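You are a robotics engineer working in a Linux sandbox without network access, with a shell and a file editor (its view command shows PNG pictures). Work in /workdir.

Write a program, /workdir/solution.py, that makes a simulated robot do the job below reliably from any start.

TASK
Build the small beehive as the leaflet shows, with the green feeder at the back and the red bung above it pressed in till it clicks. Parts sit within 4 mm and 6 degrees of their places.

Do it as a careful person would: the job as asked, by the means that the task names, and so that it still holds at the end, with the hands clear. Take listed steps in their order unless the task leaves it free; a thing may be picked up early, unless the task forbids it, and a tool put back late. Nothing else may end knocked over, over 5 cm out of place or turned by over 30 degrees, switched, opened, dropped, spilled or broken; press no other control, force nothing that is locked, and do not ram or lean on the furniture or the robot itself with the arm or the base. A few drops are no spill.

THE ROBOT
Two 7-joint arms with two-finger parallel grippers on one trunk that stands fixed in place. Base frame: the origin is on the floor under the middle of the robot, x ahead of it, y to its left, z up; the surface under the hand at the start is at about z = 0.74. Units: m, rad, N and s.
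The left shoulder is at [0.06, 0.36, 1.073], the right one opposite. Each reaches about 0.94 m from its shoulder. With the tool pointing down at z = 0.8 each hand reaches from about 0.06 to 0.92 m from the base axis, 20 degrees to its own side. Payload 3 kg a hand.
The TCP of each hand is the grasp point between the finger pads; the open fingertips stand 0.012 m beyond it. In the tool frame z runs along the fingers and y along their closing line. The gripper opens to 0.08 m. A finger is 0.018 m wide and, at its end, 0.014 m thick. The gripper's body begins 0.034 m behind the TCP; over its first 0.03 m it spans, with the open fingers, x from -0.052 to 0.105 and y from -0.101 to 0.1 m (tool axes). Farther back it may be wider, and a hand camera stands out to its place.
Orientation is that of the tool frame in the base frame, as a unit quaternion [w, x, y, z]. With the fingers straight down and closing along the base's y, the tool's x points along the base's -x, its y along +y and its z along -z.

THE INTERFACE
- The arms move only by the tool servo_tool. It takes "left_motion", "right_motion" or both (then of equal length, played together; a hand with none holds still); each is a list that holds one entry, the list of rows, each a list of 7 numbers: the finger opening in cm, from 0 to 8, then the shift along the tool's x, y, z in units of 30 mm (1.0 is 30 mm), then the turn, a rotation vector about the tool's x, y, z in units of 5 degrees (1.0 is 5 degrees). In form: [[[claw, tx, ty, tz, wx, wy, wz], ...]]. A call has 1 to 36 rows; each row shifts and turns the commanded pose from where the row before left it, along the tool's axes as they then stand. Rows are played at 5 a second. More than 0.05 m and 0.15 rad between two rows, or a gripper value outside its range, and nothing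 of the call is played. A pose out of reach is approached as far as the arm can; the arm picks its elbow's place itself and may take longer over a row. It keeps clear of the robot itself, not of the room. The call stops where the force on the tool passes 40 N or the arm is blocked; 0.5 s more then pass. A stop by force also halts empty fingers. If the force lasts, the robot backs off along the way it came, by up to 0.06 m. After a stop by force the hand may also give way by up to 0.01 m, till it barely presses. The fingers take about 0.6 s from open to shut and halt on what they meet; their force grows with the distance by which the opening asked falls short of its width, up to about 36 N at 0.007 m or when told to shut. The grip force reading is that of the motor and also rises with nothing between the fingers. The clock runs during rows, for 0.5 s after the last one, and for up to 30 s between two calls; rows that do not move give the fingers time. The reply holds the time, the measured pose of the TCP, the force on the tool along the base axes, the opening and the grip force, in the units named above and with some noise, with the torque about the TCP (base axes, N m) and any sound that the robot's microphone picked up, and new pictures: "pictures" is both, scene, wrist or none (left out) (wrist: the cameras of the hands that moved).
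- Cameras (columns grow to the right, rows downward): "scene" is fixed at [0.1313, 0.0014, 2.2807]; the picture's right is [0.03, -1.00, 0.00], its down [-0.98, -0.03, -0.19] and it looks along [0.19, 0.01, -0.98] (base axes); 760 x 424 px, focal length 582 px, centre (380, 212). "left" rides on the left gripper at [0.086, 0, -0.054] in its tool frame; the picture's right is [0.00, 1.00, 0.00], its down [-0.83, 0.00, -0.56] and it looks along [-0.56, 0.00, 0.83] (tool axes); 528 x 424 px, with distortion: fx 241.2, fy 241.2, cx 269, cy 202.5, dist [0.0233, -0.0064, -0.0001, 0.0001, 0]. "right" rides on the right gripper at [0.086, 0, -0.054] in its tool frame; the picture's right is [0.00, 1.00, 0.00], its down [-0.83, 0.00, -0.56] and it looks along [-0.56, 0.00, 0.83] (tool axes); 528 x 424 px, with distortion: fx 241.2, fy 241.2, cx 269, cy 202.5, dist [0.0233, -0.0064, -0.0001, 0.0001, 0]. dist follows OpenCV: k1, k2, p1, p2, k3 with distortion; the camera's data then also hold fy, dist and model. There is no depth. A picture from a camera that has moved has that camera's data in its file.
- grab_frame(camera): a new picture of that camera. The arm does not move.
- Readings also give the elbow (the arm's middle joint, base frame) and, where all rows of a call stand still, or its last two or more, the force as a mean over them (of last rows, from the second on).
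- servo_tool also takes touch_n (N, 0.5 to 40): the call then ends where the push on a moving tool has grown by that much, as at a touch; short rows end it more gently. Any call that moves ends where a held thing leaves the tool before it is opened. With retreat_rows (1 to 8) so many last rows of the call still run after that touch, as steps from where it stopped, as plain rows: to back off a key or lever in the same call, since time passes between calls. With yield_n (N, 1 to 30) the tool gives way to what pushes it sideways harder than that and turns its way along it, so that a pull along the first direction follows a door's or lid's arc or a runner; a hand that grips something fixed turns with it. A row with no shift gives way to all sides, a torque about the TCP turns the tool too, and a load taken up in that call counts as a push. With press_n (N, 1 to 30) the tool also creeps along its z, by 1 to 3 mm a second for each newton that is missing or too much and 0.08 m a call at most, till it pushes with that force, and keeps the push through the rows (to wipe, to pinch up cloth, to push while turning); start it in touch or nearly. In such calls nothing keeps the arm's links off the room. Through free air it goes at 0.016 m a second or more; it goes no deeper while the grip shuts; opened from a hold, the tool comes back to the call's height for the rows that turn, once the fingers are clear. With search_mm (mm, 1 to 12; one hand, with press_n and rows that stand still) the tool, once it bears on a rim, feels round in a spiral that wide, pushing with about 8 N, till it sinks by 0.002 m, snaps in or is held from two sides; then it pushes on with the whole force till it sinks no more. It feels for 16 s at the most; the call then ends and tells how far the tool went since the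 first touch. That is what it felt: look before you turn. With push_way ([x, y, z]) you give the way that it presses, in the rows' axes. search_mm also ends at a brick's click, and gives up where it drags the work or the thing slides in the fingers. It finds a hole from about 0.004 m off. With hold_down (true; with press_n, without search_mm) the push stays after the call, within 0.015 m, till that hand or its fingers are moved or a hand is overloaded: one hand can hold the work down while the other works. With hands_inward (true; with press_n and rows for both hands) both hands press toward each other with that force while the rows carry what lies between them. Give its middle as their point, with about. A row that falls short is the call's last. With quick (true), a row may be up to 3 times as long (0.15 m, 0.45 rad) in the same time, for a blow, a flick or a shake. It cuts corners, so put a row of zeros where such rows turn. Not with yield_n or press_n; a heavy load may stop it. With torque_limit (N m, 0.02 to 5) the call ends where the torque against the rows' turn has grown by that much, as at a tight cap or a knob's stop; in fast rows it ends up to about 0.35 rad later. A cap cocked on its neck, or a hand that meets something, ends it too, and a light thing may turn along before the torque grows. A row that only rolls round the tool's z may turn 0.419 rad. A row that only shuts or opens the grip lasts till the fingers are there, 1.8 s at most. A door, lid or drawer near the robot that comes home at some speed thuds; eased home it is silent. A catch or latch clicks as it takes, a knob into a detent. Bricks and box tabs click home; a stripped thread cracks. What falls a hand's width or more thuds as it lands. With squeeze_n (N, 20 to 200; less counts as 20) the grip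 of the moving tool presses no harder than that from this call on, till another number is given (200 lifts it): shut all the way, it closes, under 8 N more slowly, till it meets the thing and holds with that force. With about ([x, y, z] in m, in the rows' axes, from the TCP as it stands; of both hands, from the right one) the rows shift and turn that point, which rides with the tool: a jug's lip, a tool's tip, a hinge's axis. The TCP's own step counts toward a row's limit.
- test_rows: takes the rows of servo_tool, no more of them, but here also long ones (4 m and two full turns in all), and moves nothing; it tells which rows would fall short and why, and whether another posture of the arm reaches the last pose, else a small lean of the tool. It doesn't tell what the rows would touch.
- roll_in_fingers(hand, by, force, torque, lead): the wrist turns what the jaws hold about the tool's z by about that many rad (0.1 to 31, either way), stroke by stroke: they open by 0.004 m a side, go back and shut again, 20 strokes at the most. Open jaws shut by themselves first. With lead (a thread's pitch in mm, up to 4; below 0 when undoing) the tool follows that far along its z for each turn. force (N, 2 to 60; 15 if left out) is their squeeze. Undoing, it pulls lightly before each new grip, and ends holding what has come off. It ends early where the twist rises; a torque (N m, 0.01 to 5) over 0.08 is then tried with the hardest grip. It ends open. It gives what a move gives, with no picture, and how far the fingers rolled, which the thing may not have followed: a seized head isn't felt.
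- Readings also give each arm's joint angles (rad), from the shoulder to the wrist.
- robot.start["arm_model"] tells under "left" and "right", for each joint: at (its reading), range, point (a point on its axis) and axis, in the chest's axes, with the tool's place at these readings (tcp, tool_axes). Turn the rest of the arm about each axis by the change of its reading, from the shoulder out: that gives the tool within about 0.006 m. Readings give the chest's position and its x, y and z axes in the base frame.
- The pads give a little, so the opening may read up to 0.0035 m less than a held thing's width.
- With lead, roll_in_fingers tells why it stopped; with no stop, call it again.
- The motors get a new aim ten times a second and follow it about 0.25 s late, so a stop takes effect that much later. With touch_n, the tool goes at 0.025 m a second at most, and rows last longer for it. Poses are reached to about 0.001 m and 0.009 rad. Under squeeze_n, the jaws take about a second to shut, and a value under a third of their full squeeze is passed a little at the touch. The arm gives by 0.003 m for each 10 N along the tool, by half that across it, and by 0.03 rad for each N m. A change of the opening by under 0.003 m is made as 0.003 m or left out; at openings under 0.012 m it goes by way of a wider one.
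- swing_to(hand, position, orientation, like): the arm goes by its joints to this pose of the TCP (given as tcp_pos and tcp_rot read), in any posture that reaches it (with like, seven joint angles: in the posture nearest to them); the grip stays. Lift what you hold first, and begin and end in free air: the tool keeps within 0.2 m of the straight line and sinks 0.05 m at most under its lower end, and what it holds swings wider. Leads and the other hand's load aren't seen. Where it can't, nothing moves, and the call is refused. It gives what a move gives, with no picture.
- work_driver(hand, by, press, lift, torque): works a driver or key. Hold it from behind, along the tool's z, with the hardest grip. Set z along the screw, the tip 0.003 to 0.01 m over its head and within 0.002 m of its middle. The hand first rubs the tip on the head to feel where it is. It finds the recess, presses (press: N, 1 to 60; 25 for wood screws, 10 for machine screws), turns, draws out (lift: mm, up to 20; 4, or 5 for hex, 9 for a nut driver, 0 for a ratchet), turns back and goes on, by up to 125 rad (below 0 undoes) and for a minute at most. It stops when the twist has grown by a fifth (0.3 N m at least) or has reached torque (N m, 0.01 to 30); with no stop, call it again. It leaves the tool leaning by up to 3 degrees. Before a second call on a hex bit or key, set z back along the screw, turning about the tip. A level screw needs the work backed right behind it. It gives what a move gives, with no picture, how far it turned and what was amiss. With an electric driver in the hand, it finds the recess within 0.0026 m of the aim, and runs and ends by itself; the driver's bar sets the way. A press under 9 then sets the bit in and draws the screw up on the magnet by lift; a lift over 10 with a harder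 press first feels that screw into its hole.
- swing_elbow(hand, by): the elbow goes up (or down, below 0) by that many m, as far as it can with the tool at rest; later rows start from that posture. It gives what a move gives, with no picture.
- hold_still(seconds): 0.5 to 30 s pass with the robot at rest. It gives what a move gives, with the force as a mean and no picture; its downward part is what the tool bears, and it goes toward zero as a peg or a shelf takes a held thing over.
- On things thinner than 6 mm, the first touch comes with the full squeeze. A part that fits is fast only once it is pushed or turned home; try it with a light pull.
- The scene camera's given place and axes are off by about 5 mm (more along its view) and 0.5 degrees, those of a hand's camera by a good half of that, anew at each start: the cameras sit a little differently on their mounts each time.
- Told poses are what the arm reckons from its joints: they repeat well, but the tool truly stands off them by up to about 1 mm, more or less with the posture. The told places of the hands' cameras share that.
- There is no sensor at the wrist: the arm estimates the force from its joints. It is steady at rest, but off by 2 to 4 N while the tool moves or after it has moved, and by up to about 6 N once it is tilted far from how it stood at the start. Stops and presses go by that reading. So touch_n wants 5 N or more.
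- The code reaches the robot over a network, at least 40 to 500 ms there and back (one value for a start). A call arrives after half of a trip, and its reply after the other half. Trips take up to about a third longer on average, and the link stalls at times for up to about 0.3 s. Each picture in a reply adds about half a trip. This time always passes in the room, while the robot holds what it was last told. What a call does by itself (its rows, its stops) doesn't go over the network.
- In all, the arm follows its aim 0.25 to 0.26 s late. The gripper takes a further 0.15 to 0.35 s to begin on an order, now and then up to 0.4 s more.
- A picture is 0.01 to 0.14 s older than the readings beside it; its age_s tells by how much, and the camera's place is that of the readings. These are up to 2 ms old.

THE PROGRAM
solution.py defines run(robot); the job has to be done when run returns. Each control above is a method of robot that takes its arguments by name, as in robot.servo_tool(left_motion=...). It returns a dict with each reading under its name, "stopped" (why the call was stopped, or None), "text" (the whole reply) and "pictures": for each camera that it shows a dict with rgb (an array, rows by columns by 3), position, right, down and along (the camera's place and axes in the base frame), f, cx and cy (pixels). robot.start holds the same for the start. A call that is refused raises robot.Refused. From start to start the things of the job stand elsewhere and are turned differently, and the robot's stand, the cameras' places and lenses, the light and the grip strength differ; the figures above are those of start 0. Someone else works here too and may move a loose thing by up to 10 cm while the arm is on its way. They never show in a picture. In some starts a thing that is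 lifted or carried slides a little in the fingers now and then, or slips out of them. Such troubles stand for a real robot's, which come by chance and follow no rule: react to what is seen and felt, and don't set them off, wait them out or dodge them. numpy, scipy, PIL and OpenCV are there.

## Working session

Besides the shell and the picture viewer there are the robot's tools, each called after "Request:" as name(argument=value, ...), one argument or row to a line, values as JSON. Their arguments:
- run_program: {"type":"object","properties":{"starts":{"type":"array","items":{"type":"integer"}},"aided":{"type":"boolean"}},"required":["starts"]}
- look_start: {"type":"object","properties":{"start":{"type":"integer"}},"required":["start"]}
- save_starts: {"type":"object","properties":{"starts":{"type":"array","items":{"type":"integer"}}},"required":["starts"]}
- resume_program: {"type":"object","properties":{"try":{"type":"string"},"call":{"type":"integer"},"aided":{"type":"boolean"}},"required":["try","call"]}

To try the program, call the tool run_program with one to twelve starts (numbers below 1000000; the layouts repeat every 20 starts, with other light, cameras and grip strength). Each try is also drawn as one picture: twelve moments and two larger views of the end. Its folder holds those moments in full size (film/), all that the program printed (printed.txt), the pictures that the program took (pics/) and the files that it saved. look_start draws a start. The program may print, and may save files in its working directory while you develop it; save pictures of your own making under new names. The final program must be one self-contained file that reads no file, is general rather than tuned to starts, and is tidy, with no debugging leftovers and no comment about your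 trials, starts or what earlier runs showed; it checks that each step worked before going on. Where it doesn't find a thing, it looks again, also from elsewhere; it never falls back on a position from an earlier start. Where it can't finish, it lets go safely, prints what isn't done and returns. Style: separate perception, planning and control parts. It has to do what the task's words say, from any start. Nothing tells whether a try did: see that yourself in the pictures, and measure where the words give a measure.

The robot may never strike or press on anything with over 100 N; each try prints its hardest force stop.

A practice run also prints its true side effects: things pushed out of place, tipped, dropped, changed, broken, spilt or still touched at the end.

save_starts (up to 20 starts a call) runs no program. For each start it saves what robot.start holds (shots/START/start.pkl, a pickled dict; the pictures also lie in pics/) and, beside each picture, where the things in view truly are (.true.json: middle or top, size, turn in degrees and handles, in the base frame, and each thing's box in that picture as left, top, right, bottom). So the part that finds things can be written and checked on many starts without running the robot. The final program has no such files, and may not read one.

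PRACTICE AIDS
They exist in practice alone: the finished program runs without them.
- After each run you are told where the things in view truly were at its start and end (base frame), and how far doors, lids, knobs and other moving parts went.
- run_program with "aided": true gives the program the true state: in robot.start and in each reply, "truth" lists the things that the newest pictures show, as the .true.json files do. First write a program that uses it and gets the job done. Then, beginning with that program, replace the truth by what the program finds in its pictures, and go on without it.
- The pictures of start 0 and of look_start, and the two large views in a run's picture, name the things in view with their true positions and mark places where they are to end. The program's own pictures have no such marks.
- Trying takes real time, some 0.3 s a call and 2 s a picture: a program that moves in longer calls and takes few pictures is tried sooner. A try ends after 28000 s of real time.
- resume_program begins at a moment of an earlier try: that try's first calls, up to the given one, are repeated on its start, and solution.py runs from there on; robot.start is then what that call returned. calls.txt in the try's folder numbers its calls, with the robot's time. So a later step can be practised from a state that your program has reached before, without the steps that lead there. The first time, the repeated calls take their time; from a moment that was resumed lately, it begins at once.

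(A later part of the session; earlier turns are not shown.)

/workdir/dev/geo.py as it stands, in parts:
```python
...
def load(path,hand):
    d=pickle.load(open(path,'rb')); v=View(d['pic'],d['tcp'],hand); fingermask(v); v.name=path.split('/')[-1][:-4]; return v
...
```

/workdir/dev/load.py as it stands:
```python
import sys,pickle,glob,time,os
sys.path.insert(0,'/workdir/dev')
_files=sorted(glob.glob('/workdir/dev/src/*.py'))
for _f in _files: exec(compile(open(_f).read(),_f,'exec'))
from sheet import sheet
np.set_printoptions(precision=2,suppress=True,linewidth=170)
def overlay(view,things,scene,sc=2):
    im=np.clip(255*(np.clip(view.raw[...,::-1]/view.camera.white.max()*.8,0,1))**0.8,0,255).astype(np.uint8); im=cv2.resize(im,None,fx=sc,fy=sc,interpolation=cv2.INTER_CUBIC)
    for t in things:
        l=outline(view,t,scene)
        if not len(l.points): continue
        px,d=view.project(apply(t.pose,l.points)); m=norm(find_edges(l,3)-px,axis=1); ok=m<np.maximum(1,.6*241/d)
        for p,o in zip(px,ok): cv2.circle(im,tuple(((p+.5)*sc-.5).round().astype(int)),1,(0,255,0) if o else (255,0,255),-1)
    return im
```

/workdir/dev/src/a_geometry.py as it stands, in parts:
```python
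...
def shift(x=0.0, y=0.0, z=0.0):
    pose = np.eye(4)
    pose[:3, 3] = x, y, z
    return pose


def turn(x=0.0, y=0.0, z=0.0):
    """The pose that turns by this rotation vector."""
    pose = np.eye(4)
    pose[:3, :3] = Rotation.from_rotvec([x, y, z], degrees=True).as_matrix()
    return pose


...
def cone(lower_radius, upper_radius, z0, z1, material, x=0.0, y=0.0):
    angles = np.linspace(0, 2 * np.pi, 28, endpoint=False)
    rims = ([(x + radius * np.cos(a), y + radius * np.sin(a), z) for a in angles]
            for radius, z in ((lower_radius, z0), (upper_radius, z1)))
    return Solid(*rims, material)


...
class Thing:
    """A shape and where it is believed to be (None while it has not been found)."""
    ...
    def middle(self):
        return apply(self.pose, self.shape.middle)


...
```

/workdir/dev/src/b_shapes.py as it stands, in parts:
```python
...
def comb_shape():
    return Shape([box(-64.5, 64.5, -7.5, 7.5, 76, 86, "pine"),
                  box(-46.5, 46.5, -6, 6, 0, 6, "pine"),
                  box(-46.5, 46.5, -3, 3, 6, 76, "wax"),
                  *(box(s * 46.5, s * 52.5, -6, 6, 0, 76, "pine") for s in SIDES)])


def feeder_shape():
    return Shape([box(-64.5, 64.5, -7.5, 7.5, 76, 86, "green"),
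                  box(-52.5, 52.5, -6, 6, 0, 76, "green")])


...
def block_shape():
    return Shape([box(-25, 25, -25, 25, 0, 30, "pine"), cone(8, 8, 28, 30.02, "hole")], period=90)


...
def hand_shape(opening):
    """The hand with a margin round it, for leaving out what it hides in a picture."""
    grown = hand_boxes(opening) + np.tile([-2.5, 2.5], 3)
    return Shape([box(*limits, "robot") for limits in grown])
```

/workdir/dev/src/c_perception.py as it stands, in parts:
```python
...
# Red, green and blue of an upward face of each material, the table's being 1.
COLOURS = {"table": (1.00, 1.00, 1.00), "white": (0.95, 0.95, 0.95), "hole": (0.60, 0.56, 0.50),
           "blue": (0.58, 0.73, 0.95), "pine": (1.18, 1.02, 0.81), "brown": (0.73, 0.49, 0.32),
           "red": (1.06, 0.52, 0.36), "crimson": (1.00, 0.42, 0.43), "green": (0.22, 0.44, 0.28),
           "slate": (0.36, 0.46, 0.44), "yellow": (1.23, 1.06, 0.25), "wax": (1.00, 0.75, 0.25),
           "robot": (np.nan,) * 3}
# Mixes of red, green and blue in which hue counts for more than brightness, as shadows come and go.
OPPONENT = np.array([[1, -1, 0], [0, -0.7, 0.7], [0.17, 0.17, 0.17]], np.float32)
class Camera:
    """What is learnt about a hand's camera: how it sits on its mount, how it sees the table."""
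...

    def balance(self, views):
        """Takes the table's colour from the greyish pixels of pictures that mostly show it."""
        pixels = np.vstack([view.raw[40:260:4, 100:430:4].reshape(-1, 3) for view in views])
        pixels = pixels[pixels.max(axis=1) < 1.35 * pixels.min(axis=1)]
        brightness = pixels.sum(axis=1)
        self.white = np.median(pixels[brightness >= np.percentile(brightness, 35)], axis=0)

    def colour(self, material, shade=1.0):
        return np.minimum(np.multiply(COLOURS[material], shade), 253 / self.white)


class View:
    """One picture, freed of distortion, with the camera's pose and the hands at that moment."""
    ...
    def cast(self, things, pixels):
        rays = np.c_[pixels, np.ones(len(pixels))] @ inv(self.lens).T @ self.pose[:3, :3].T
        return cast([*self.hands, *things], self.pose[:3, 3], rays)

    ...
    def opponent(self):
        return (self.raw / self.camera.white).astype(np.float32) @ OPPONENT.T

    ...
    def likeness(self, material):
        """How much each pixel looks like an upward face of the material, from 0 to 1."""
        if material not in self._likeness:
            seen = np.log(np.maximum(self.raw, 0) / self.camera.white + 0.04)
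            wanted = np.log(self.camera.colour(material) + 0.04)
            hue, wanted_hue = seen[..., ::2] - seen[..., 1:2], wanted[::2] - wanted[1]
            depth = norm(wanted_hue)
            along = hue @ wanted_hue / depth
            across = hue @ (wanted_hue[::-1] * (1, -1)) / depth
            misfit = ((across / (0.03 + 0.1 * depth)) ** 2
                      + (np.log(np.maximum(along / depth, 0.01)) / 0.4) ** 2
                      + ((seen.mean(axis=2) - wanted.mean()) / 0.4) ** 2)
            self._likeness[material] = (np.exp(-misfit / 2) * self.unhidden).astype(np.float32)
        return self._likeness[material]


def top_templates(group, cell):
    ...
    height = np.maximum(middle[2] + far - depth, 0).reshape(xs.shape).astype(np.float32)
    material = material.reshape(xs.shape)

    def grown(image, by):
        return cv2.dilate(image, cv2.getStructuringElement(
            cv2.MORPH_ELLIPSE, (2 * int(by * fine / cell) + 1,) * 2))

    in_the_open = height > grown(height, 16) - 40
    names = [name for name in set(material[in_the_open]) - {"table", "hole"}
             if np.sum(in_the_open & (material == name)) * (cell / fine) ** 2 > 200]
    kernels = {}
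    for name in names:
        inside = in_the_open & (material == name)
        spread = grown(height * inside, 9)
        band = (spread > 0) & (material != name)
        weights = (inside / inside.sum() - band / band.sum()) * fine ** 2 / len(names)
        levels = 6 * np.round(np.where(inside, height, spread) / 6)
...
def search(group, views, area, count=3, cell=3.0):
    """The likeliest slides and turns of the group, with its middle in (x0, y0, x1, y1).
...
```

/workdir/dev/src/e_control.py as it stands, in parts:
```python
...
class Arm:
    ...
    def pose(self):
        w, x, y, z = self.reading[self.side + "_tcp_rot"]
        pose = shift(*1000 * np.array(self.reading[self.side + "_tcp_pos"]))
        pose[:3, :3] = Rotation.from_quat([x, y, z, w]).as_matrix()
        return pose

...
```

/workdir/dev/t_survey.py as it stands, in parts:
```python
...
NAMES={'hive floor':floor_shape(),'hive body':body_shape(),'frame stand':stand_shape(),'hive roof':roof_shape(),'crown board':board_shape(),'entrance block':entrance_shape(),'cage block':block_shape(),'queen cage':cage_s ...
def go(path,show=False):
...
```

View /workdir/v/a.png

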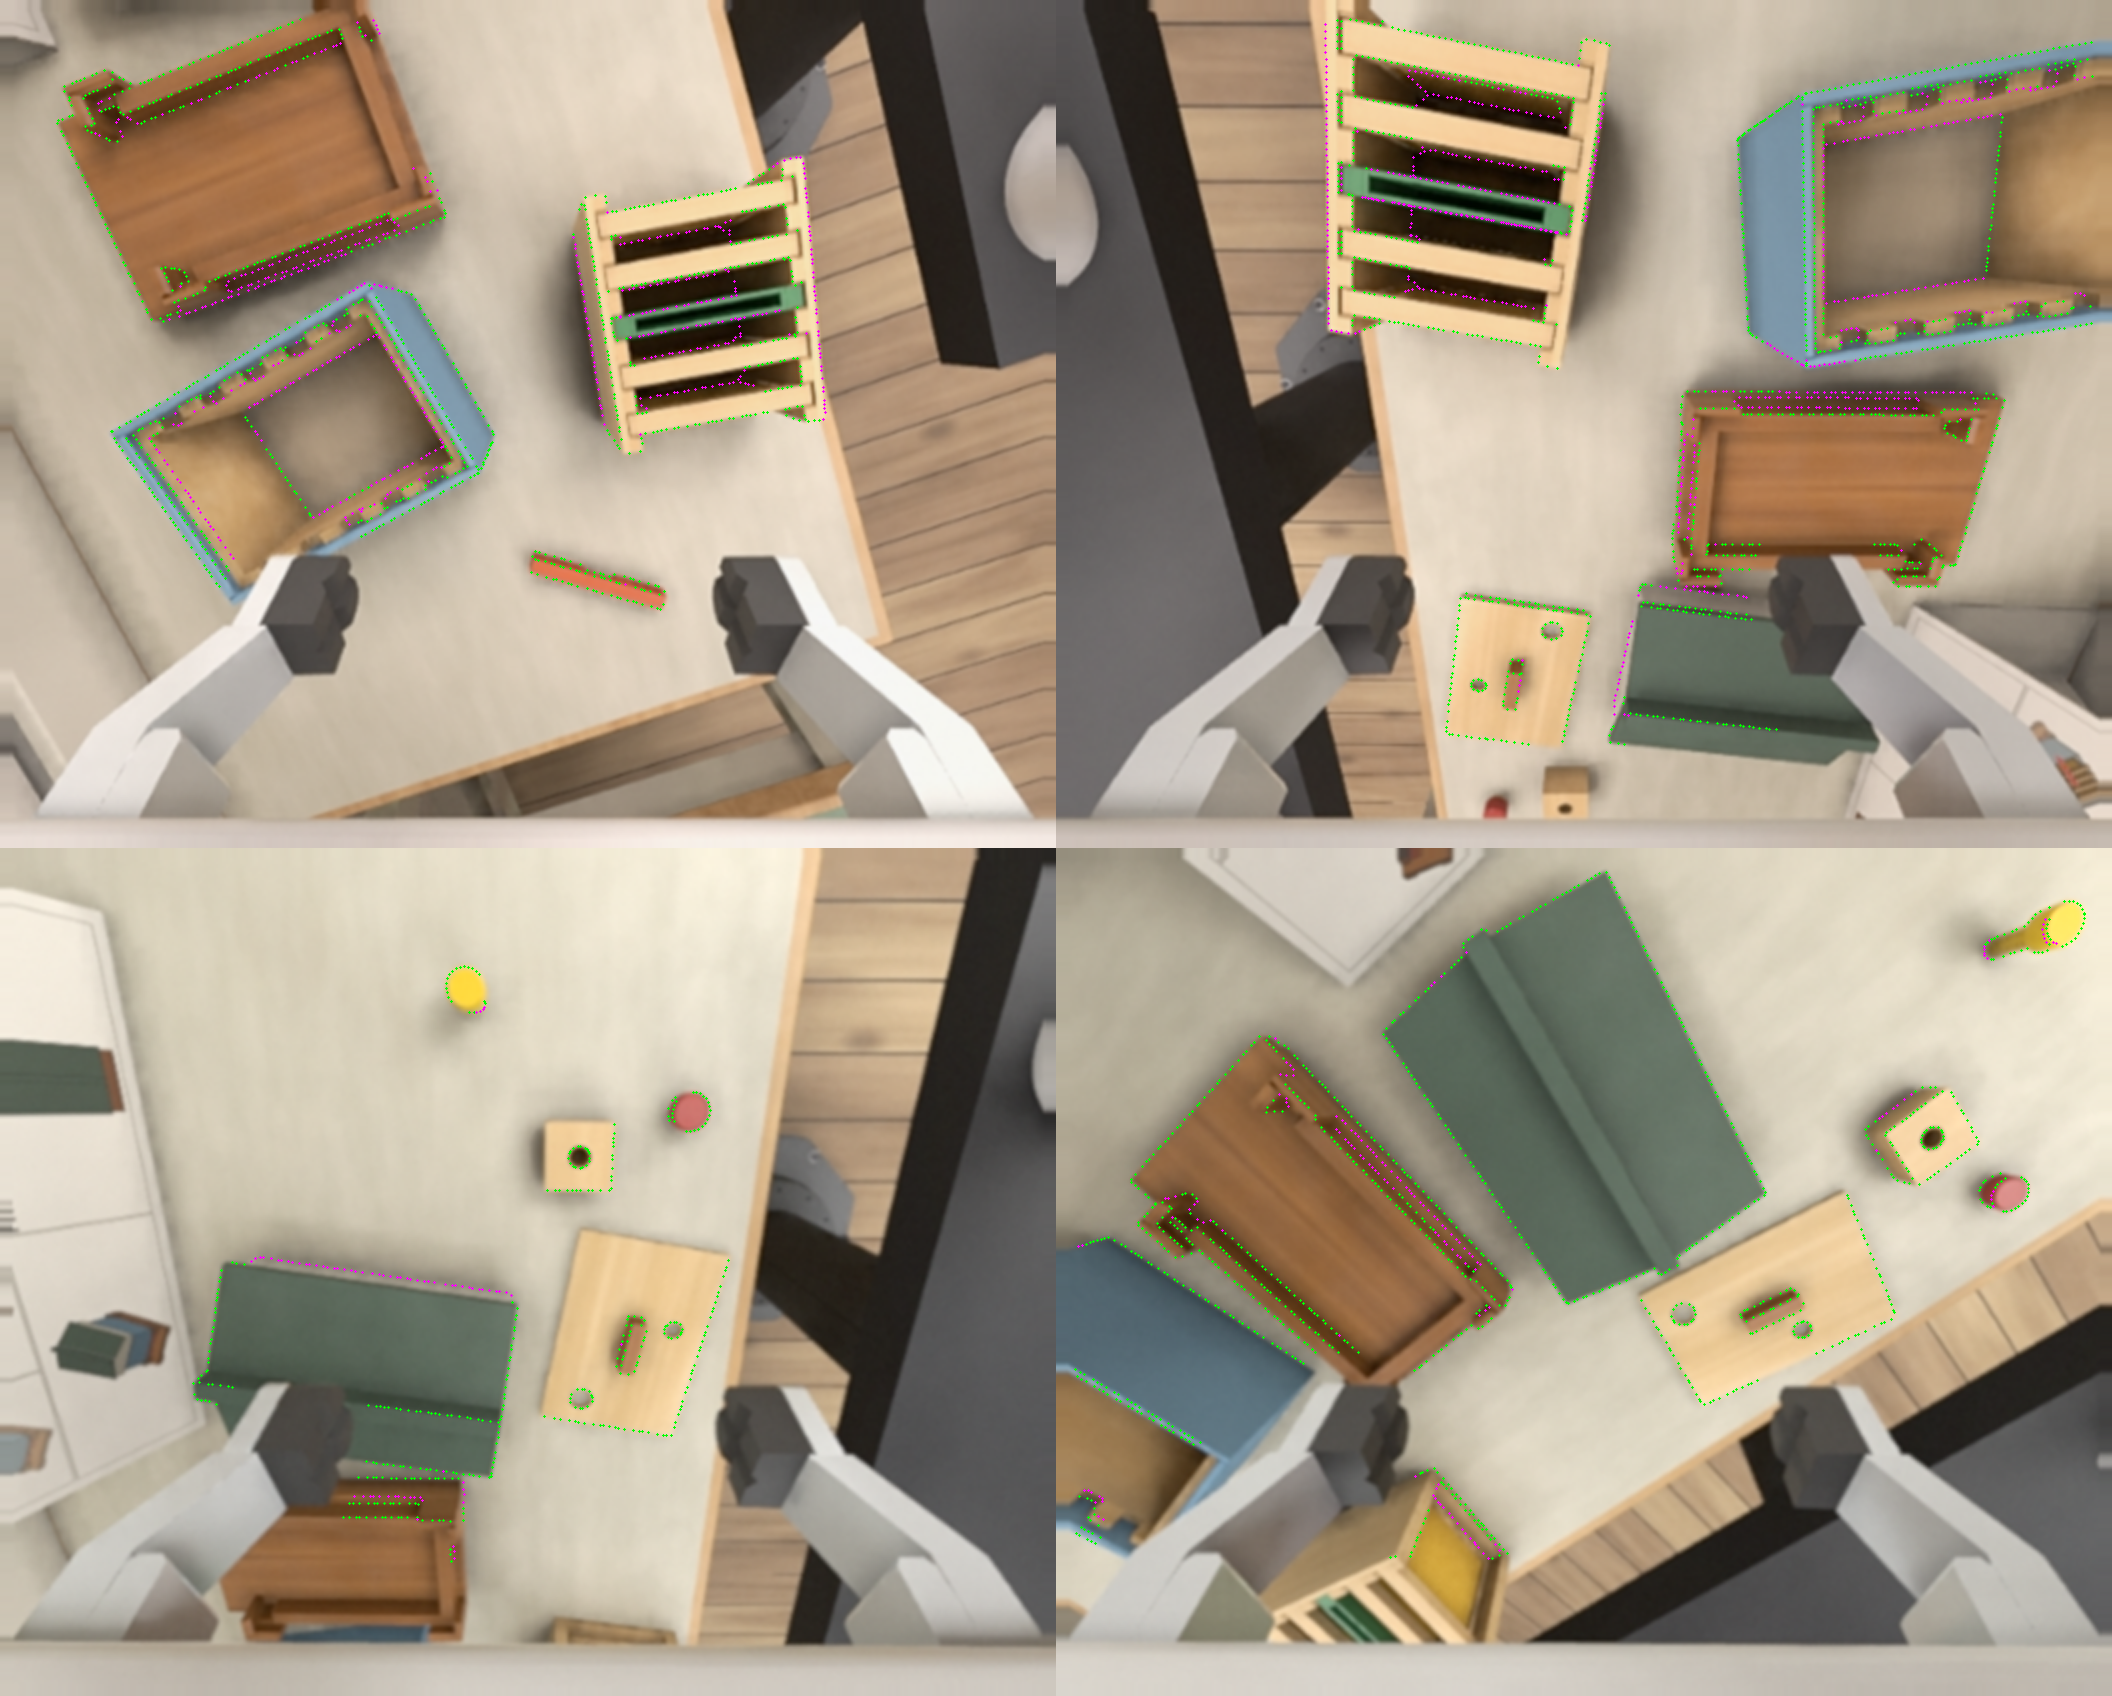

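```bash
cd /workdir/dev; cat > t_all.py <<'E'
from t_survey import *
import io,contextlib
from multiprocessing import Pool
def one(p):
    cv2.setNumThreads(1); s=io.StringIO()
    with contextlib.redirect_stdout(s): go(p)
    L=s.getvalue().split('\n'); open('/tmp/'+p.split('/')[-2]+'.txt','w').write(s.getvalue())
    import re
    out=[p.split('/')[-2][4:], re.search(r'z (\S+)',L[0]).group(1)]
    for l in L[1:-1]:
        B=re.findall(r'\[([^\]]*)\]',l); sc=eval(B[0]); e=np.abs(np.array(B[2].split(),float)); r=l.split(']')[-1].split()
        out.append('%.2f/%.2f %s%s%s'%(sc[0],sc[1],r[0][1:],'/'+r[2][1:] if len(r)>1 else '',' !%.1f,%.1f'%(e[:2].max(),e[2]) if e[:2].max()>1.2 or e[2]>.9 else ''))
    return ' | '.join(out)
if __name__=='__main__':
    with Pool(2) as P:
        for l in P.imap(one,sorted(glob.glob('/workdir/runs/01[12]_*/survey.pkl'))): print(l)
E
OMP_NUM_THREADS=1 OPENBLAS_NUM_THREADS=1 python t_all.py
```

```text
start0 | -0.92 | 0.57/0.46 .67/.37 | 0.20/0.10 .68 !1.3,0.2 | 0.34/0.23 .75 | 0.66/0.51 .72 | 0.41/0.26 .80/.62 | 0.48/0.40 .96 !1.7,0.5 | 0.66/0.23 .89 | 0.16/0.12 .89 | 0.45/0.11 .95
start1 | -0.65 | 0.60/0.48 .70/.37 | 0.20/0.11 .76 | 0.28/0.21 .68 | 0.74/0.55 .76 | 0.53/0.34 .96/.76 | 0.61/0.51 .93 | 0.70/0.25 .91 | 0.44/0.08 .84 | 0.44/0.03 .94
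start11 | 0.4 | 0.33/0.29 .70/.40 | 0.19/0.10 .72 | 0.26/0.21 .65 | 0.65/0.50 .76 | 0.46/0.32 .99/.80 | 0.33/0.30 .97 | 0.65/0.23 .88 | 0.18/0.06 .81 | 0.35/0.11 .93
start13 | 0.2 | 0.59/0.47 .78/.40 | 0.20/0.10 .82 | 0.33/0.23 .65 | 0.64/0.49 .76 | 0.41/0.27 .97/.77 | 0.34/0.30 .89 | 0.35/0.18 .85 | 0.45/0.08 .91 | 0.42/0.04 .94
start14 | -0.9 | 0.43/0.37 .77/.41 | 0.23/0.11 .74 | 0.26/0.22 .63 | 0.20/0.18 .79 | 0.24/0.17 .98/.81 | 0.54/0.45 .93 | 0.19/0.15 .15 !275.0,17.7 | 0.08/0.07 .72 | 0.17/0.03 .95
start15 | -0.29 | 0.50/0.45 .74/.44 | 0.25/0.12 .75 | 0.32/0.23 .71 | 0.67/0.48 .85 | 0.52/0.31 .98/.80 | 0.57/0.49 .97 | 0.59/0.22 .86 | 0.24/0.10 .91 | 0.46/0.03 .93
start18 | -0.52 | 0.50/0.47 .39/.68 !0.6,180.0 | 0.19/0.09 .83 | 0.35/0.25 .74 | 0.73/0.57 .72 | 0.59/0.33 .97/.75 | 0.48/0.40 .98 | 0.72/0.26 .90 | 0.58/0.04 .82 | 0.51/0.03 .95
start2 | 0.27 | 0.55/0.42 .67/.37 | 0.23/0.15 .67 | 0.42/0.27 .72 | 0.60/0.46 .76 | 0.52/0.34 .98/.78 | 0.59/0.49 .91 | 0.64/0.23 .89 | 0.51/0.04 .86 | 0.55/0.02 .95
start4 | 0.13 | 0.31/0.29 .40/.73 !0.7,179.7 | 0.22/0.11 .71 | 0.32/0.22 .74 | 0.68/0.50 .86 | 0.51/0.31 .96/.75 | 0.43/0.35 .97 | 0.63/0.26 .91 | 0.22/0.05 .86 | 0.38/0.07 .91
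start5 | 0.01 | 0.56/0.45 .74/.43 | 0.20/0.13 .73 | 0.40/0.27 .68 | 0.63/0.48 .76 | 0.55/0.35 .98/.76 | 0.57/0.47 .88 !1.3,0.3 | 0.67/0.21 .90 | 0.37/0.09 .89 | 0.44/0.02 .93
start6 | 0.05 | 0.41/0.39 .77/.50 | 0.12/0.09 .88 | 0.37/0.26 .71 | 0.67/0.51 .83 | 0.55/0.34 .98/.78 | 0.50/0.40 .98 | 0.71/0.28 .88 | 0.29/0.06 .85 | 0.56/0.02 .95
start7 | -0.84 | 0.43/0.39 .72/.44 | 0.15/0.11 .73 | 0.35/0.25 .65 | 0.60/0.45 .84 | 0.48/0.30 .96/.76 | 0.44/0.37 .97 | 0.59/0.19 .87 | 0.40/0.05 .77 | 0.42/0.04 .94
```

```bash
cd /workdir/dev; head -qn1 /tmp/01*_start*.txt | sed 's/array//g; s/, dtype=float32//g; s/.*_start/s/; s/survey.pkl//' ; cat > t_col.py <<'E'
from t_survey import *
acc={}
for path in sorted(glob.glob('/workdir/runs/01[12]_*/survey.pkl')):
    log=pickle.load(open(path,'rb')); cams={'left':Camera(),'right':Camera()}
    views=[View(e['pic'],cams[e['side']],[Thing('h',hand_shape(round(w)),p) for w,p in e['hands']]) for e in log]
    truth={t['name']:t for e in log for t in e['truth']}; scene=[]
    for n,s in NAMES.items():
        x=truth[n]; P=shift(*1000*np.array(x['centre'][:2]),740)@turn(z=x['yaw'])@shift(*-s.middle[:2]); scene.append(Thing(n,s,P))
        if n=='frame stand': scene+=[Thing('f',feeder_shape() if k==0 else comb_shape(),P@shift(0,34*k,10.2)) for k in range(-2,3)]
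    for side,c in cams.items():
        vs=[v for v in views if v.camera is c]; c.balance(vs); R={}
        for v in vs:
            U,V=np.meshgrid(np.arange(0,528,2),np.arange(0,424,2)); px=np.c_[U.ravel(),V.ravel()].astype(float)
            d,m,u=v.cast(scene,px); ray=np.c_[px,np.ones(len(px))]@inv(v.lens).T@v.pose[:3,:3].T; P=v.pose[:3,3]+ray*((740-v.pose[2,3])/ray[:,2])[:,None]
            cb=np.array(truth['cage block']['centre'])*1000
            m[(m=='table')&~((P[:,0]>cb[0]-100)&(P[:,0]<cb[0]+280)&(P[:,1]>cb[1]-100)&(P[:,1]<cb[1]+850)&(ray[:,2]<0))]='x'
            for n in set(m):
                k=cv2.erode(((m==n)&(u>.9)).reshape(U.shape).astype('uint8'),np.ones((3,3) if n in('blue','green','red') else (4,4)))>0
                if k.any(): R.setdefault(n,[]).append(v.raw[::2,::2][k])
        R={n:np.median(np.vstack(x),0) for n,x in R.items()}; w=R['table']
        f=lambda q:(lambda l:'%5.2f %5.2f %5.2f'%(l[0]-l[1],l[2]-l[1],l.mean()))(np.log(q/w+.04))
        print('%-3s%s'%(path.split('start')[1].split('/')[0],side[0]),w.round(),(c.white-w).round(),'|'.join(f(R[n]) if n in R else ' '*17 for n in('pine','brown','blue','slate','red','crimson','yellow','green')))
E
python t_col.py
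```

```text
s0/ white [([170., 161., 144.]), ([184., 168., 147.])] t 7 3 z -0.92 [-1.49  0.34 -1.1  -0.21 -0.1  -0.05] [ 0.86  1.46 -1.24 -0.    0.05 -0.02]
s1/ white [([212., 196., 173.]), ([169., 161., 142.])] t 6 3 z -0.65 [ 0.65 -2.68 -2.06  0.    0.17 -0.1 ] [ 1.33  3.06 -1.41  0.33 -0.14 -0.14]
s11/ white [([190., 178., 165.]), ([195., 177., 160.])] t 8 3 z 0.4 [-1.54  0.67  1.79 -0.23 -0.19 -0.31] [-0.57 -0.94 -2.74  0.05  0.31  0.06]
s13/ white [([180., 173., 161.]), ([249., 243., 229.])] t 9 3 z 0.2 [-0.36  1.15  2.36 -0.15  0.18 -0.21] [-2.38 -0.07 -6.26 -0.06 -0.12 -0.06]
s14/ white [([206., 192., 165.]), ([83., 86., 69.])] t 8 3 z -0.9 [-2.14  1.57  1.9  -0.1  -0.08 -0.1 ] [ 0.42 -0.51  1.05 -0.31 -0.06  0.24]
s15/ white [([206., 191., 173.]), ([180., 167., 147.])] t 8 4 z -0.29 [ 1.65  1.2   2.08  0.22 -0.08  0.31] [ 1.03  1.94 -2.96 -0.16 -0.19  0.38]
s18/ white [([183., 165., 151.]), ([175., 161., 143.])] t 8 3 z -0.52 [ 0.99 -1.57  0.41  0.23  0.06  0.18] [-0.06  0.85 -1.36 -0.25  0.12 -0.01]
s2/ white [([160., 142., 126.]), ([170., 152., 135.])] t 8 3 z 0.27 [ 0.7  -2.36 -1.46 -0.02 -0.12  0.14] [-1.32  1.62  3.28 -0.17 -0.11 -0.03]
s4/ white [([196., 177., 158.]), ([186., 172., 153.])] t 9 3 z 0.13 [-0.89 -1.23  1.41 -0.07 -0.19  0.34] [ 0.14  1.32 -0.25 -0.17 -0.04  0.03]
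s5/ white [([203., 183., 154.]), ([196., 176., 149.])] t 9 3 z 0.01 [-2.04 -0.43 -1.79 -0.17  0.3  -0.17] [-3.36  0.44 -4.91 -0.07  0.21 -0.08]
s6/ white [([176., 163., 149.]), ([174., 158., 145.])] t 9 3 z 0.05 [-0.84  1.54 -2.26 -0.29  0.26  0.09] [-0.02 -0.11  3.13  0.37  0.06 -0.14]
s7/ white [([191., 178., 153.]), ([154., 140., 118.])] t 9 3 z -0.84 [ 1.52  1.89 -0.66  0.09  0.23 -0.15] [ 2.19  4.41 -1.58  0.05 -0.04 -0.32]
0  l [155. 147. 128.] [15. 15. 15.]  0.13 -0.20  0.11| 0.37 -0.37 -0.60|-0.29  0.25 -0.08|-0.20 -0.02 -0.63| 0.62 -0.26 -0.30|                 | 0.14 -0.80 -0.06|-0.61 -0.33 -1.18
0  r [179. 163. 142.] [5. 5. 5.]  0.14 -0.21  0.05| 0.36 -0.36 -0.74|                 |-0.20 -0.04 -0.77|                 | 0.60  0.06 -0.38| 0.15 -0.87 -0.11|-0.59 -0.37 -1.38
1  l [202. 186. 164.] [10. 10.  9.]  0.13 -0.20  0.10| 0.38 -0.39 -0.57|-0.04  0.05 -0.24|-0.19 -0.04 -0.70| 0.66 -0.28 -0.36|                 |                 |-0.57 -0.37 -1.18
1  r [164. 157. 138.] [5. 4. 4.]  0.14 -0.22 -0.00| 0.37 -0.40 -0.76|                 |-0.20 -0.04 -0.79|                 | 0.62  0.05 -0.40| 0.15 -1.01 -0.16|                 
11 l [169. 158. 147.] [21. 20. 17.]  0.13 -0.19  0.17| 0.33 -0.27 -0.41|-0.24  0.20 -0.36|-0.19 -0.03 -0.58| 0.63 -0.22 -0.30|                 | 0.10 -0.51  0.13|-0.54 -0.35 -1.13
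11 r [184. 167. 149.] [11. 11. 11.]  0.13 -0.20  0.06| 0.32 -0.23 -0.38|                 |-0.20 -0.03 -0.71|                 | 0.57  0.06 -0.31| 0.04 -0.64  0.11|                 
13 l [166. 159. 149.] [14. 13. 12.]  0.12 -0.20  0.10| 0.36 -0.36 -0.48|-0.33  0.27 -0.20|-0.20 -0.02 -0.59| 0.60 -0.23 -0.30| 0.55  0.08 -0.25| 0.16 -1.42 -0.33|-0.57 -0.37 -1.18
13 r [237. 232. 220.] [11. 11.  9.]  0.06 -0.20  0.00| 0.35 -0.33 -0.56|                 |-0.19 -0.02 -0.70|                 | 0.75  0.04 -0.46|-0.02 -1.23 -0.29|                 
14 l [194. 181. 155.] [12. 11. 11.]  0.12 -0.20  0.11| 0.33 -0.30 -0.40|-0.26  0.24 -0.17|-0.20 -0.03 -0.67| 0.69 -0.35 -0.47| 0.61  0.06 -0.39|                 |-0.63 -0.40 -1.24
14 r [187. 162. 133.] [-104.  -75.  -63.]  0.13 -0.22  0.03| 0.30 -0.21 -0.33|                 |-0.19 -0.03 -0.68|                 | 0.79  0.03 -0.51| 0.14 -1.24 -0.27|                 
15 l [182. 169. 153.] [23. 22. 20.]  0.11 -0.18  0.14| 0.35 -0.35 -0.51|-0.26  0.24 -0.17|-0.21 -0.05 -0.77| 0.62 -0.27 -0.30|                 | 0.13 -1.22 -0.17|-0.72 -0.44 -1.54
15 r [172. 160. 139.] [8. 8. 8.]  0.12 -0.20  0.05| 0.37 -0.38 -0.68|                 |-0.19 -0.02 -0.58|                 | 0.61  0.06 -0.24| 0.15 -0.87 -0.27|-0.23 -0.13 -0.50
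18 l [173. 156. 141.] [10.  9.  9.]  0.14 -0.21  0.08| 0.38 -0.39 -0.57|-0.26  0.21 -0.21|-0.20 -0.04 -0.80| 0.65 -0.21 -0.27|                 |                 |-0.77 -0.47 -1.65
18 r [162. 149. 132.] [13. 12. 11.]  0.14 -0.23  0.03| 0.37 -0.36 -0.64|                 |-0.21 -0.04 -0.70|                 | 0.74  0.03 -0.41| 0.14 -1.46 -0.24|                 
2  l [147. 131. 115.] [13. 11. 11.]  0.14 -0.23  0.01| 0.38 -0.37 -0.59|                 |-0.20 -0.02 -0.76| 0.72 -0.35 -0.43| 0.68  0.07 -0.48| 0.17 -1.79 -0.70|-0.66 -0.40 -1.36
2  r [160. 143. 125.] [10.  9. 10.]  0.14 -0.22  0.05| 0.35 -0.28 -0.54|                 |-0.19 -0.02 -0.71| 0.64 -0.22 -0.29| 0.79  0.04 -0.51| 0.15 -1.47 -0.35|                 
4  l [188. 170. 151.] [8. 8. 7.]  0.13 -0.20  0.04| 0.35 -0.29 -0.52|-0.31  0.26 -0.24|-0.19 -0.06 -0.82| 0.61 -0.22 -0.34|                 |                 |-0.78 -0.48 -1.79
4  r [174. 161. 142.] [11. 11. 11.]  0.14 -0.21  0.03| 0.33 -0.24 -0.45|                 |-0.20 -0.03 -0.68|                 | 0.51  0.06 -0.20| 0.12 -0.74 -0.05|                 
5  l [184. 166. 138.] [19. 17. 15.]  0.13 -0.22  0.11| 0.36 -0.36 -0.48|-0.28  0.24 -0.13|-0.19 -0.04 -0.68| 0.64 -0.25 -0.32| 0.55  0.04 -0.26|                 |-0.66 -0.46 -1.39
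5  r [181. 162. 137.] [14. 13. 12.]  0.13 -0.23  0.02| 0.36 -0.33 -0.59|                 |-0.19 -0.03 -0.72|                 | 0.74  0.02 -0.44| 0.13 -1.11 -0.16|                 
6  l [165. 152. 138.] [11. 10. 10.]  0.14 -0.22  0.06| 0.36 -0.32 -0.51|-0.30  0.27 -0.14|-0.19 -0.05 -0.82| 0.72 -0.34 -0.50|                 |                 |-0.75 -0.43 -1.55
6  r [163. 149. 136.] [10. 10.  9.]  0.14 -0.22  0.06| 0.36 -0.31 -0.52|                 |-0.20 -0.02 -0.61| 0.77 -0.43 -0.87| 0.68  0.07 -0.30| 0.12 -0.75  0.02|                 
7  l [184. 171. 146.] [7. 7. 6.]  0.14 -0.20  0.07| 0.36 -0.33 -0.55|-0.03  0.04 -0.03|-0.20 -0.07 -0.89| 0.64 -0.24 -0.35|                 |                 |-0.57 -0.34 -1.36
7  r [140. 127. 104.] [14. 14. 14.]  0.14 -0.21  0.07| 0.39 -0.40 -0.61|-0.32  0.29 -0.21|-0.20 -0.02 -0.59|                 | 0.58  0.07 -0.13| 0.11 -1.07 -0.03|-0.59 -0.37 -1.26
```

```bash
cd /workdir/dev; python - <<'E'
p='src/c_perception.py'; s=open(p).read()
a=s.index('COLOURS = {'); b=s.index('# Mixes of red')
s=s[:a]+'''COLOURS = {"table": (1.00, 1.00, 1.00), "white": (0.95, 0.95, 0.95), "hole": (0.60, 0.56, 0.50),
           "blue": (0.57, 0.76, 0.98), "pine": (1.15, 1.01, 0.82), "brown": (0.75, 0.52, 0.36),
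           "red": (1.12, 0.57, 0.43), "crimson": (1.00, 0.50, 0.52), "green": (0.32, 0.58, 0.40),
           "slate": (0.38, 0.47, 0.45), "yellow": (1.25, 1.08, 0.33), "wax": (1.00, 0.75, 0.25),
           "dark": (0.10, 0.10, 0.08), "robot": (np.nan,) * 3}
'''+s[b:]
a=s.index('    def balance'); b=s.index('    def colour')
s=s[:a]+'''    def balance(self, views):
        """Takes the table's colour to be the commonest bright hue in pictures of the table."""
        pixels = np.vstack([view.raw[:260:4, 100:430:4].reshape(-1, 3) for view in views])
        pixels = pixels[pixels[:, 1] > max(np.median(pixels[:, 1]), 1)]
        hues = pixels[:, ::2] / pixels[:, 1:2]
        counts, *bins = np.histogram2d(*hues.T, bins=40, range=[(0.9, 1.3), (0.7, 1.1)])
        commonest = np.unravel_index(cv2.GaussianBlur(counts, (0, 0), 1.5).argmax(), counts.shape)
        hue = [edges[index] + 0.005 for edges, index in zip(bins, commonest)]
        self.white = np.median(pixels[norm(hues - hue, axis=1) < 0.04], axis=0)

'''+s[b:]
a=s.index('            seen = np.log(np.maximum(self.raw'); b=s.index('            self._likeness[material] = ')
s=s[:a]+'''            wanted = OPPONENT @ self.camera.colour(material)
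            strength = norm(wanted[:2])
            along = self.opponent[..., :2] @ wanted[:2] / strength
            across = self.opponent[..., :2] @ (wanted[1], -wanted[0]) / strength
            misfit = ((across / (0.012 + 0.12 * strength)) ** 2
                      + (np.log(np.maximum(along / strength, 0.01)) / 0.4) ** 2
                      + (np.log(np.maximum(self.opponent[..., 2] / wanted[2], 0.01)) / 0.35) ** 2)
'''+s[b:]
s=s.replace('- {"table", "hole"}','- {"table", "hole", "dark"}')
open(p,'w').write(s)
p='src/b_shapes.py'; s=open(p).read()
s=s.replace('''                  box(-52.5, 52.5, -6, 6, 0, 76, "green")])''','''                  box(-52.5, 52.5, -6, 6, 0, 76, "green"),
                  box(-48.5, 48.5, -4, 4, 84, 86.02, "dark")])''').replace('cone(8, 8, 28, 30.02, "hole")','cone(8, 8, 28, 30.02, "dark")')
open(p,'w').write(s)
E
OMP_NUM_THREADS=1 OPENBLAS_NUM_THREADS=1 python t_all.py;  head -qn1 /tmp/01*_start*.txt | sed 's/array//g; s/, dtype=float32//g; s/.*_start/s/; s/survey.pkl//' | cut -c1-70
```

```text
start0 | -0.9 | 0.55/0.45 .67/.37 | 0.24/0.12 .69 !1.3,0.2 | 0.42/0.24 .78 | 0.68/0.50 .72 | 0.51/0.32 .80/.62 | 0.63/0.51 .96 !1.7,0.5 | 0.67/0.25 .88 | 0.32/0.15 .88 | 0.55/0.15 .95
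start1 | -0.63 | 0.58/0.46 .70/.37 | 0.25/0.13 .77 | 0.35/0.21 .72 | 0.73/0.54 .76 | 0.58/0.37 .96/.76 | 0.66/0.53 .94 | 0.71/0.26 .91 | 0.58/0.04 .84 | 0.57/0.17 .94
start11 | 0.41 | 0.49/0.40 .71/.40 | 0.21/0.12 .73 | 0.31/0.22 .70 | 0.66/0.50 .76 | 0.56/0.35 .99/.80 | 0.48/0.41 .98 | 0.65/0.23 .88 | 0.32/0.05 .85 | 0.51/0.15 .93
start13 | 0.2 | 0.61/0.50 .79/.41 | 0.24/0.11 .83 | 0.37/0.20 .68 | 0.63/0.48 .76 | 0.45/0.30 .97/.78 | 0.47/0.39 .89 | 0.27/0.19 .88 | 0.44/0.04 .91 | 0.51/0.16 .93
start14 | -0.81 | 0.56/0.46 .76/.40 | 0.26/0.13 .76 | 0.28/0.20 .66 | 0.66/0.50 .78 | 0.57/0.36 .98/.81 | 0.52/0.43 .93 | 0.67/0.24 .90 | 0.60/0.04 .82 !1.3,0.0 | 0.52/0.11 .95
start15 | -0.27 | 0.51/0.43 .74/.44 | 0.28/0.14 .76 | 0.37/0.22 .74 | 0.67/0.48 .85 | 0.57/0.35 .98/.80 | 0.64/0.56 .97 | 0.64/0.23 .85 | 0.34/0.04 .92 | 0.59/0.13 .93
start18 | -0.47 | 0.52/0.45 .39/.69 !0.6,180.0 | 0.24/0.11 .84 | 0.39/0.25 .76 | 0.69/0.54 .72 | 0.61/0.35 .97/.75 | 0.63/0.51 .98 | 0.71/0.27 .90 | 0.58/0.02 .80 | 0.56/0.14 .95
start2 | 0.25 | 0.59/0.47 .68/.37 | 0.24/0.15 .69 | 0.49/0.26 .74 | 0.62/0.47 .76 | 0.56/0.39 .98/.79 | 0.67/0.56 .92 | 0.63/0.23 .89 | 0.51/0.01 .86 | 0.54/0.13 .95
start4 | 0.2 | 0.49/0.42 .74/.41 | 0.25/0.13 .73 | 0.39/0.24 .77 | 0.70/0.51 .86 | 0.58/0.36 .97/.75 | 0.65/0.54 .97 | 0.65/0.25 .91 | 0.44/0.02 .87 | 0.57/0.20 .90
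start5 | 0.05 | 0.61/0.46 .75/.44 | 0.26/0.15 .74 | 0.47/0.29 .71 | 0.68/0.52 .76 | 0.58/0.36 .97/.75 | 0.65/0.54 .91 !1.3,0.3 | 0.69/0.21 .90 | 0.47/0.05 .88 | 0.51/0.13 .95
start6 | 0.07 | 0.52/0.45 .78/.51 | 0.17/0.09 .89 | 0.40/0.24 .74 | 0.65/0.50 .83 | 0.57/0.34 .98/.78 | 0.46/0.39 .98 | 0.69/0.29 .88 | 0.60/0.02 .88 | 0.66/0.11 .95
start7 | -0.78 | 0.52/0.42 .73/.45 | 0.16/0.10 .74 | 0.38/0.23 .69 | 0.64/0.48 .84 | 0.53/0.33 .96/.76 | 0.60/0.51 .96 | 0.58/0.20 .87 | 0.53/0.02 .80 | 0.52/0.16 .94
s0/ white [([171., 163., 146.]), ([186., 170., 148.])] t 8 3 z -0.9 [-
s1/ white [([209., 193., 171.]), ([171., 163., 144.])] t 8 3 z -0.63 [
s11/ white [([187., 175., 162.]), ([196., 178., 159.])] t 8 3 z 0.41 [
s13/ white [([179., 171., 160.]), ([243., 238., 226.])] t 8 3 z 0.2 [-
s14/ white [([203., 190., 163.]), ([196., 170., 140.])] t 8 3 z -0.81 
s15/ white [([206., 191., 173.]), ([190., 176., 154.])] t 8 4 z -0.27 
s18/ white [([183., 165., 150.]), ([176., 163., 145.])] t 8 3 z -0.47 
s2/ white [([154., 138., 122.]), ([169., 152., 134.])] t 8 3 z 0.25 [ 
s4/ white [([194., 175., 156.]), ([189., 176., 155.])] t 8 3 z 0.2 [-0
s5/ white [([191., 171., 144.]), ([194., 174., 147.])] t 8 3 z 0.05 [-
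s6/ white [([174., 160., 146.]), ([177., 161., 148.])] t 8 3 z 0.07 [-
s7/ white [([189., 176., 151.]), ([153., 139., 116.])] t 8 3 z -0.78 [
```

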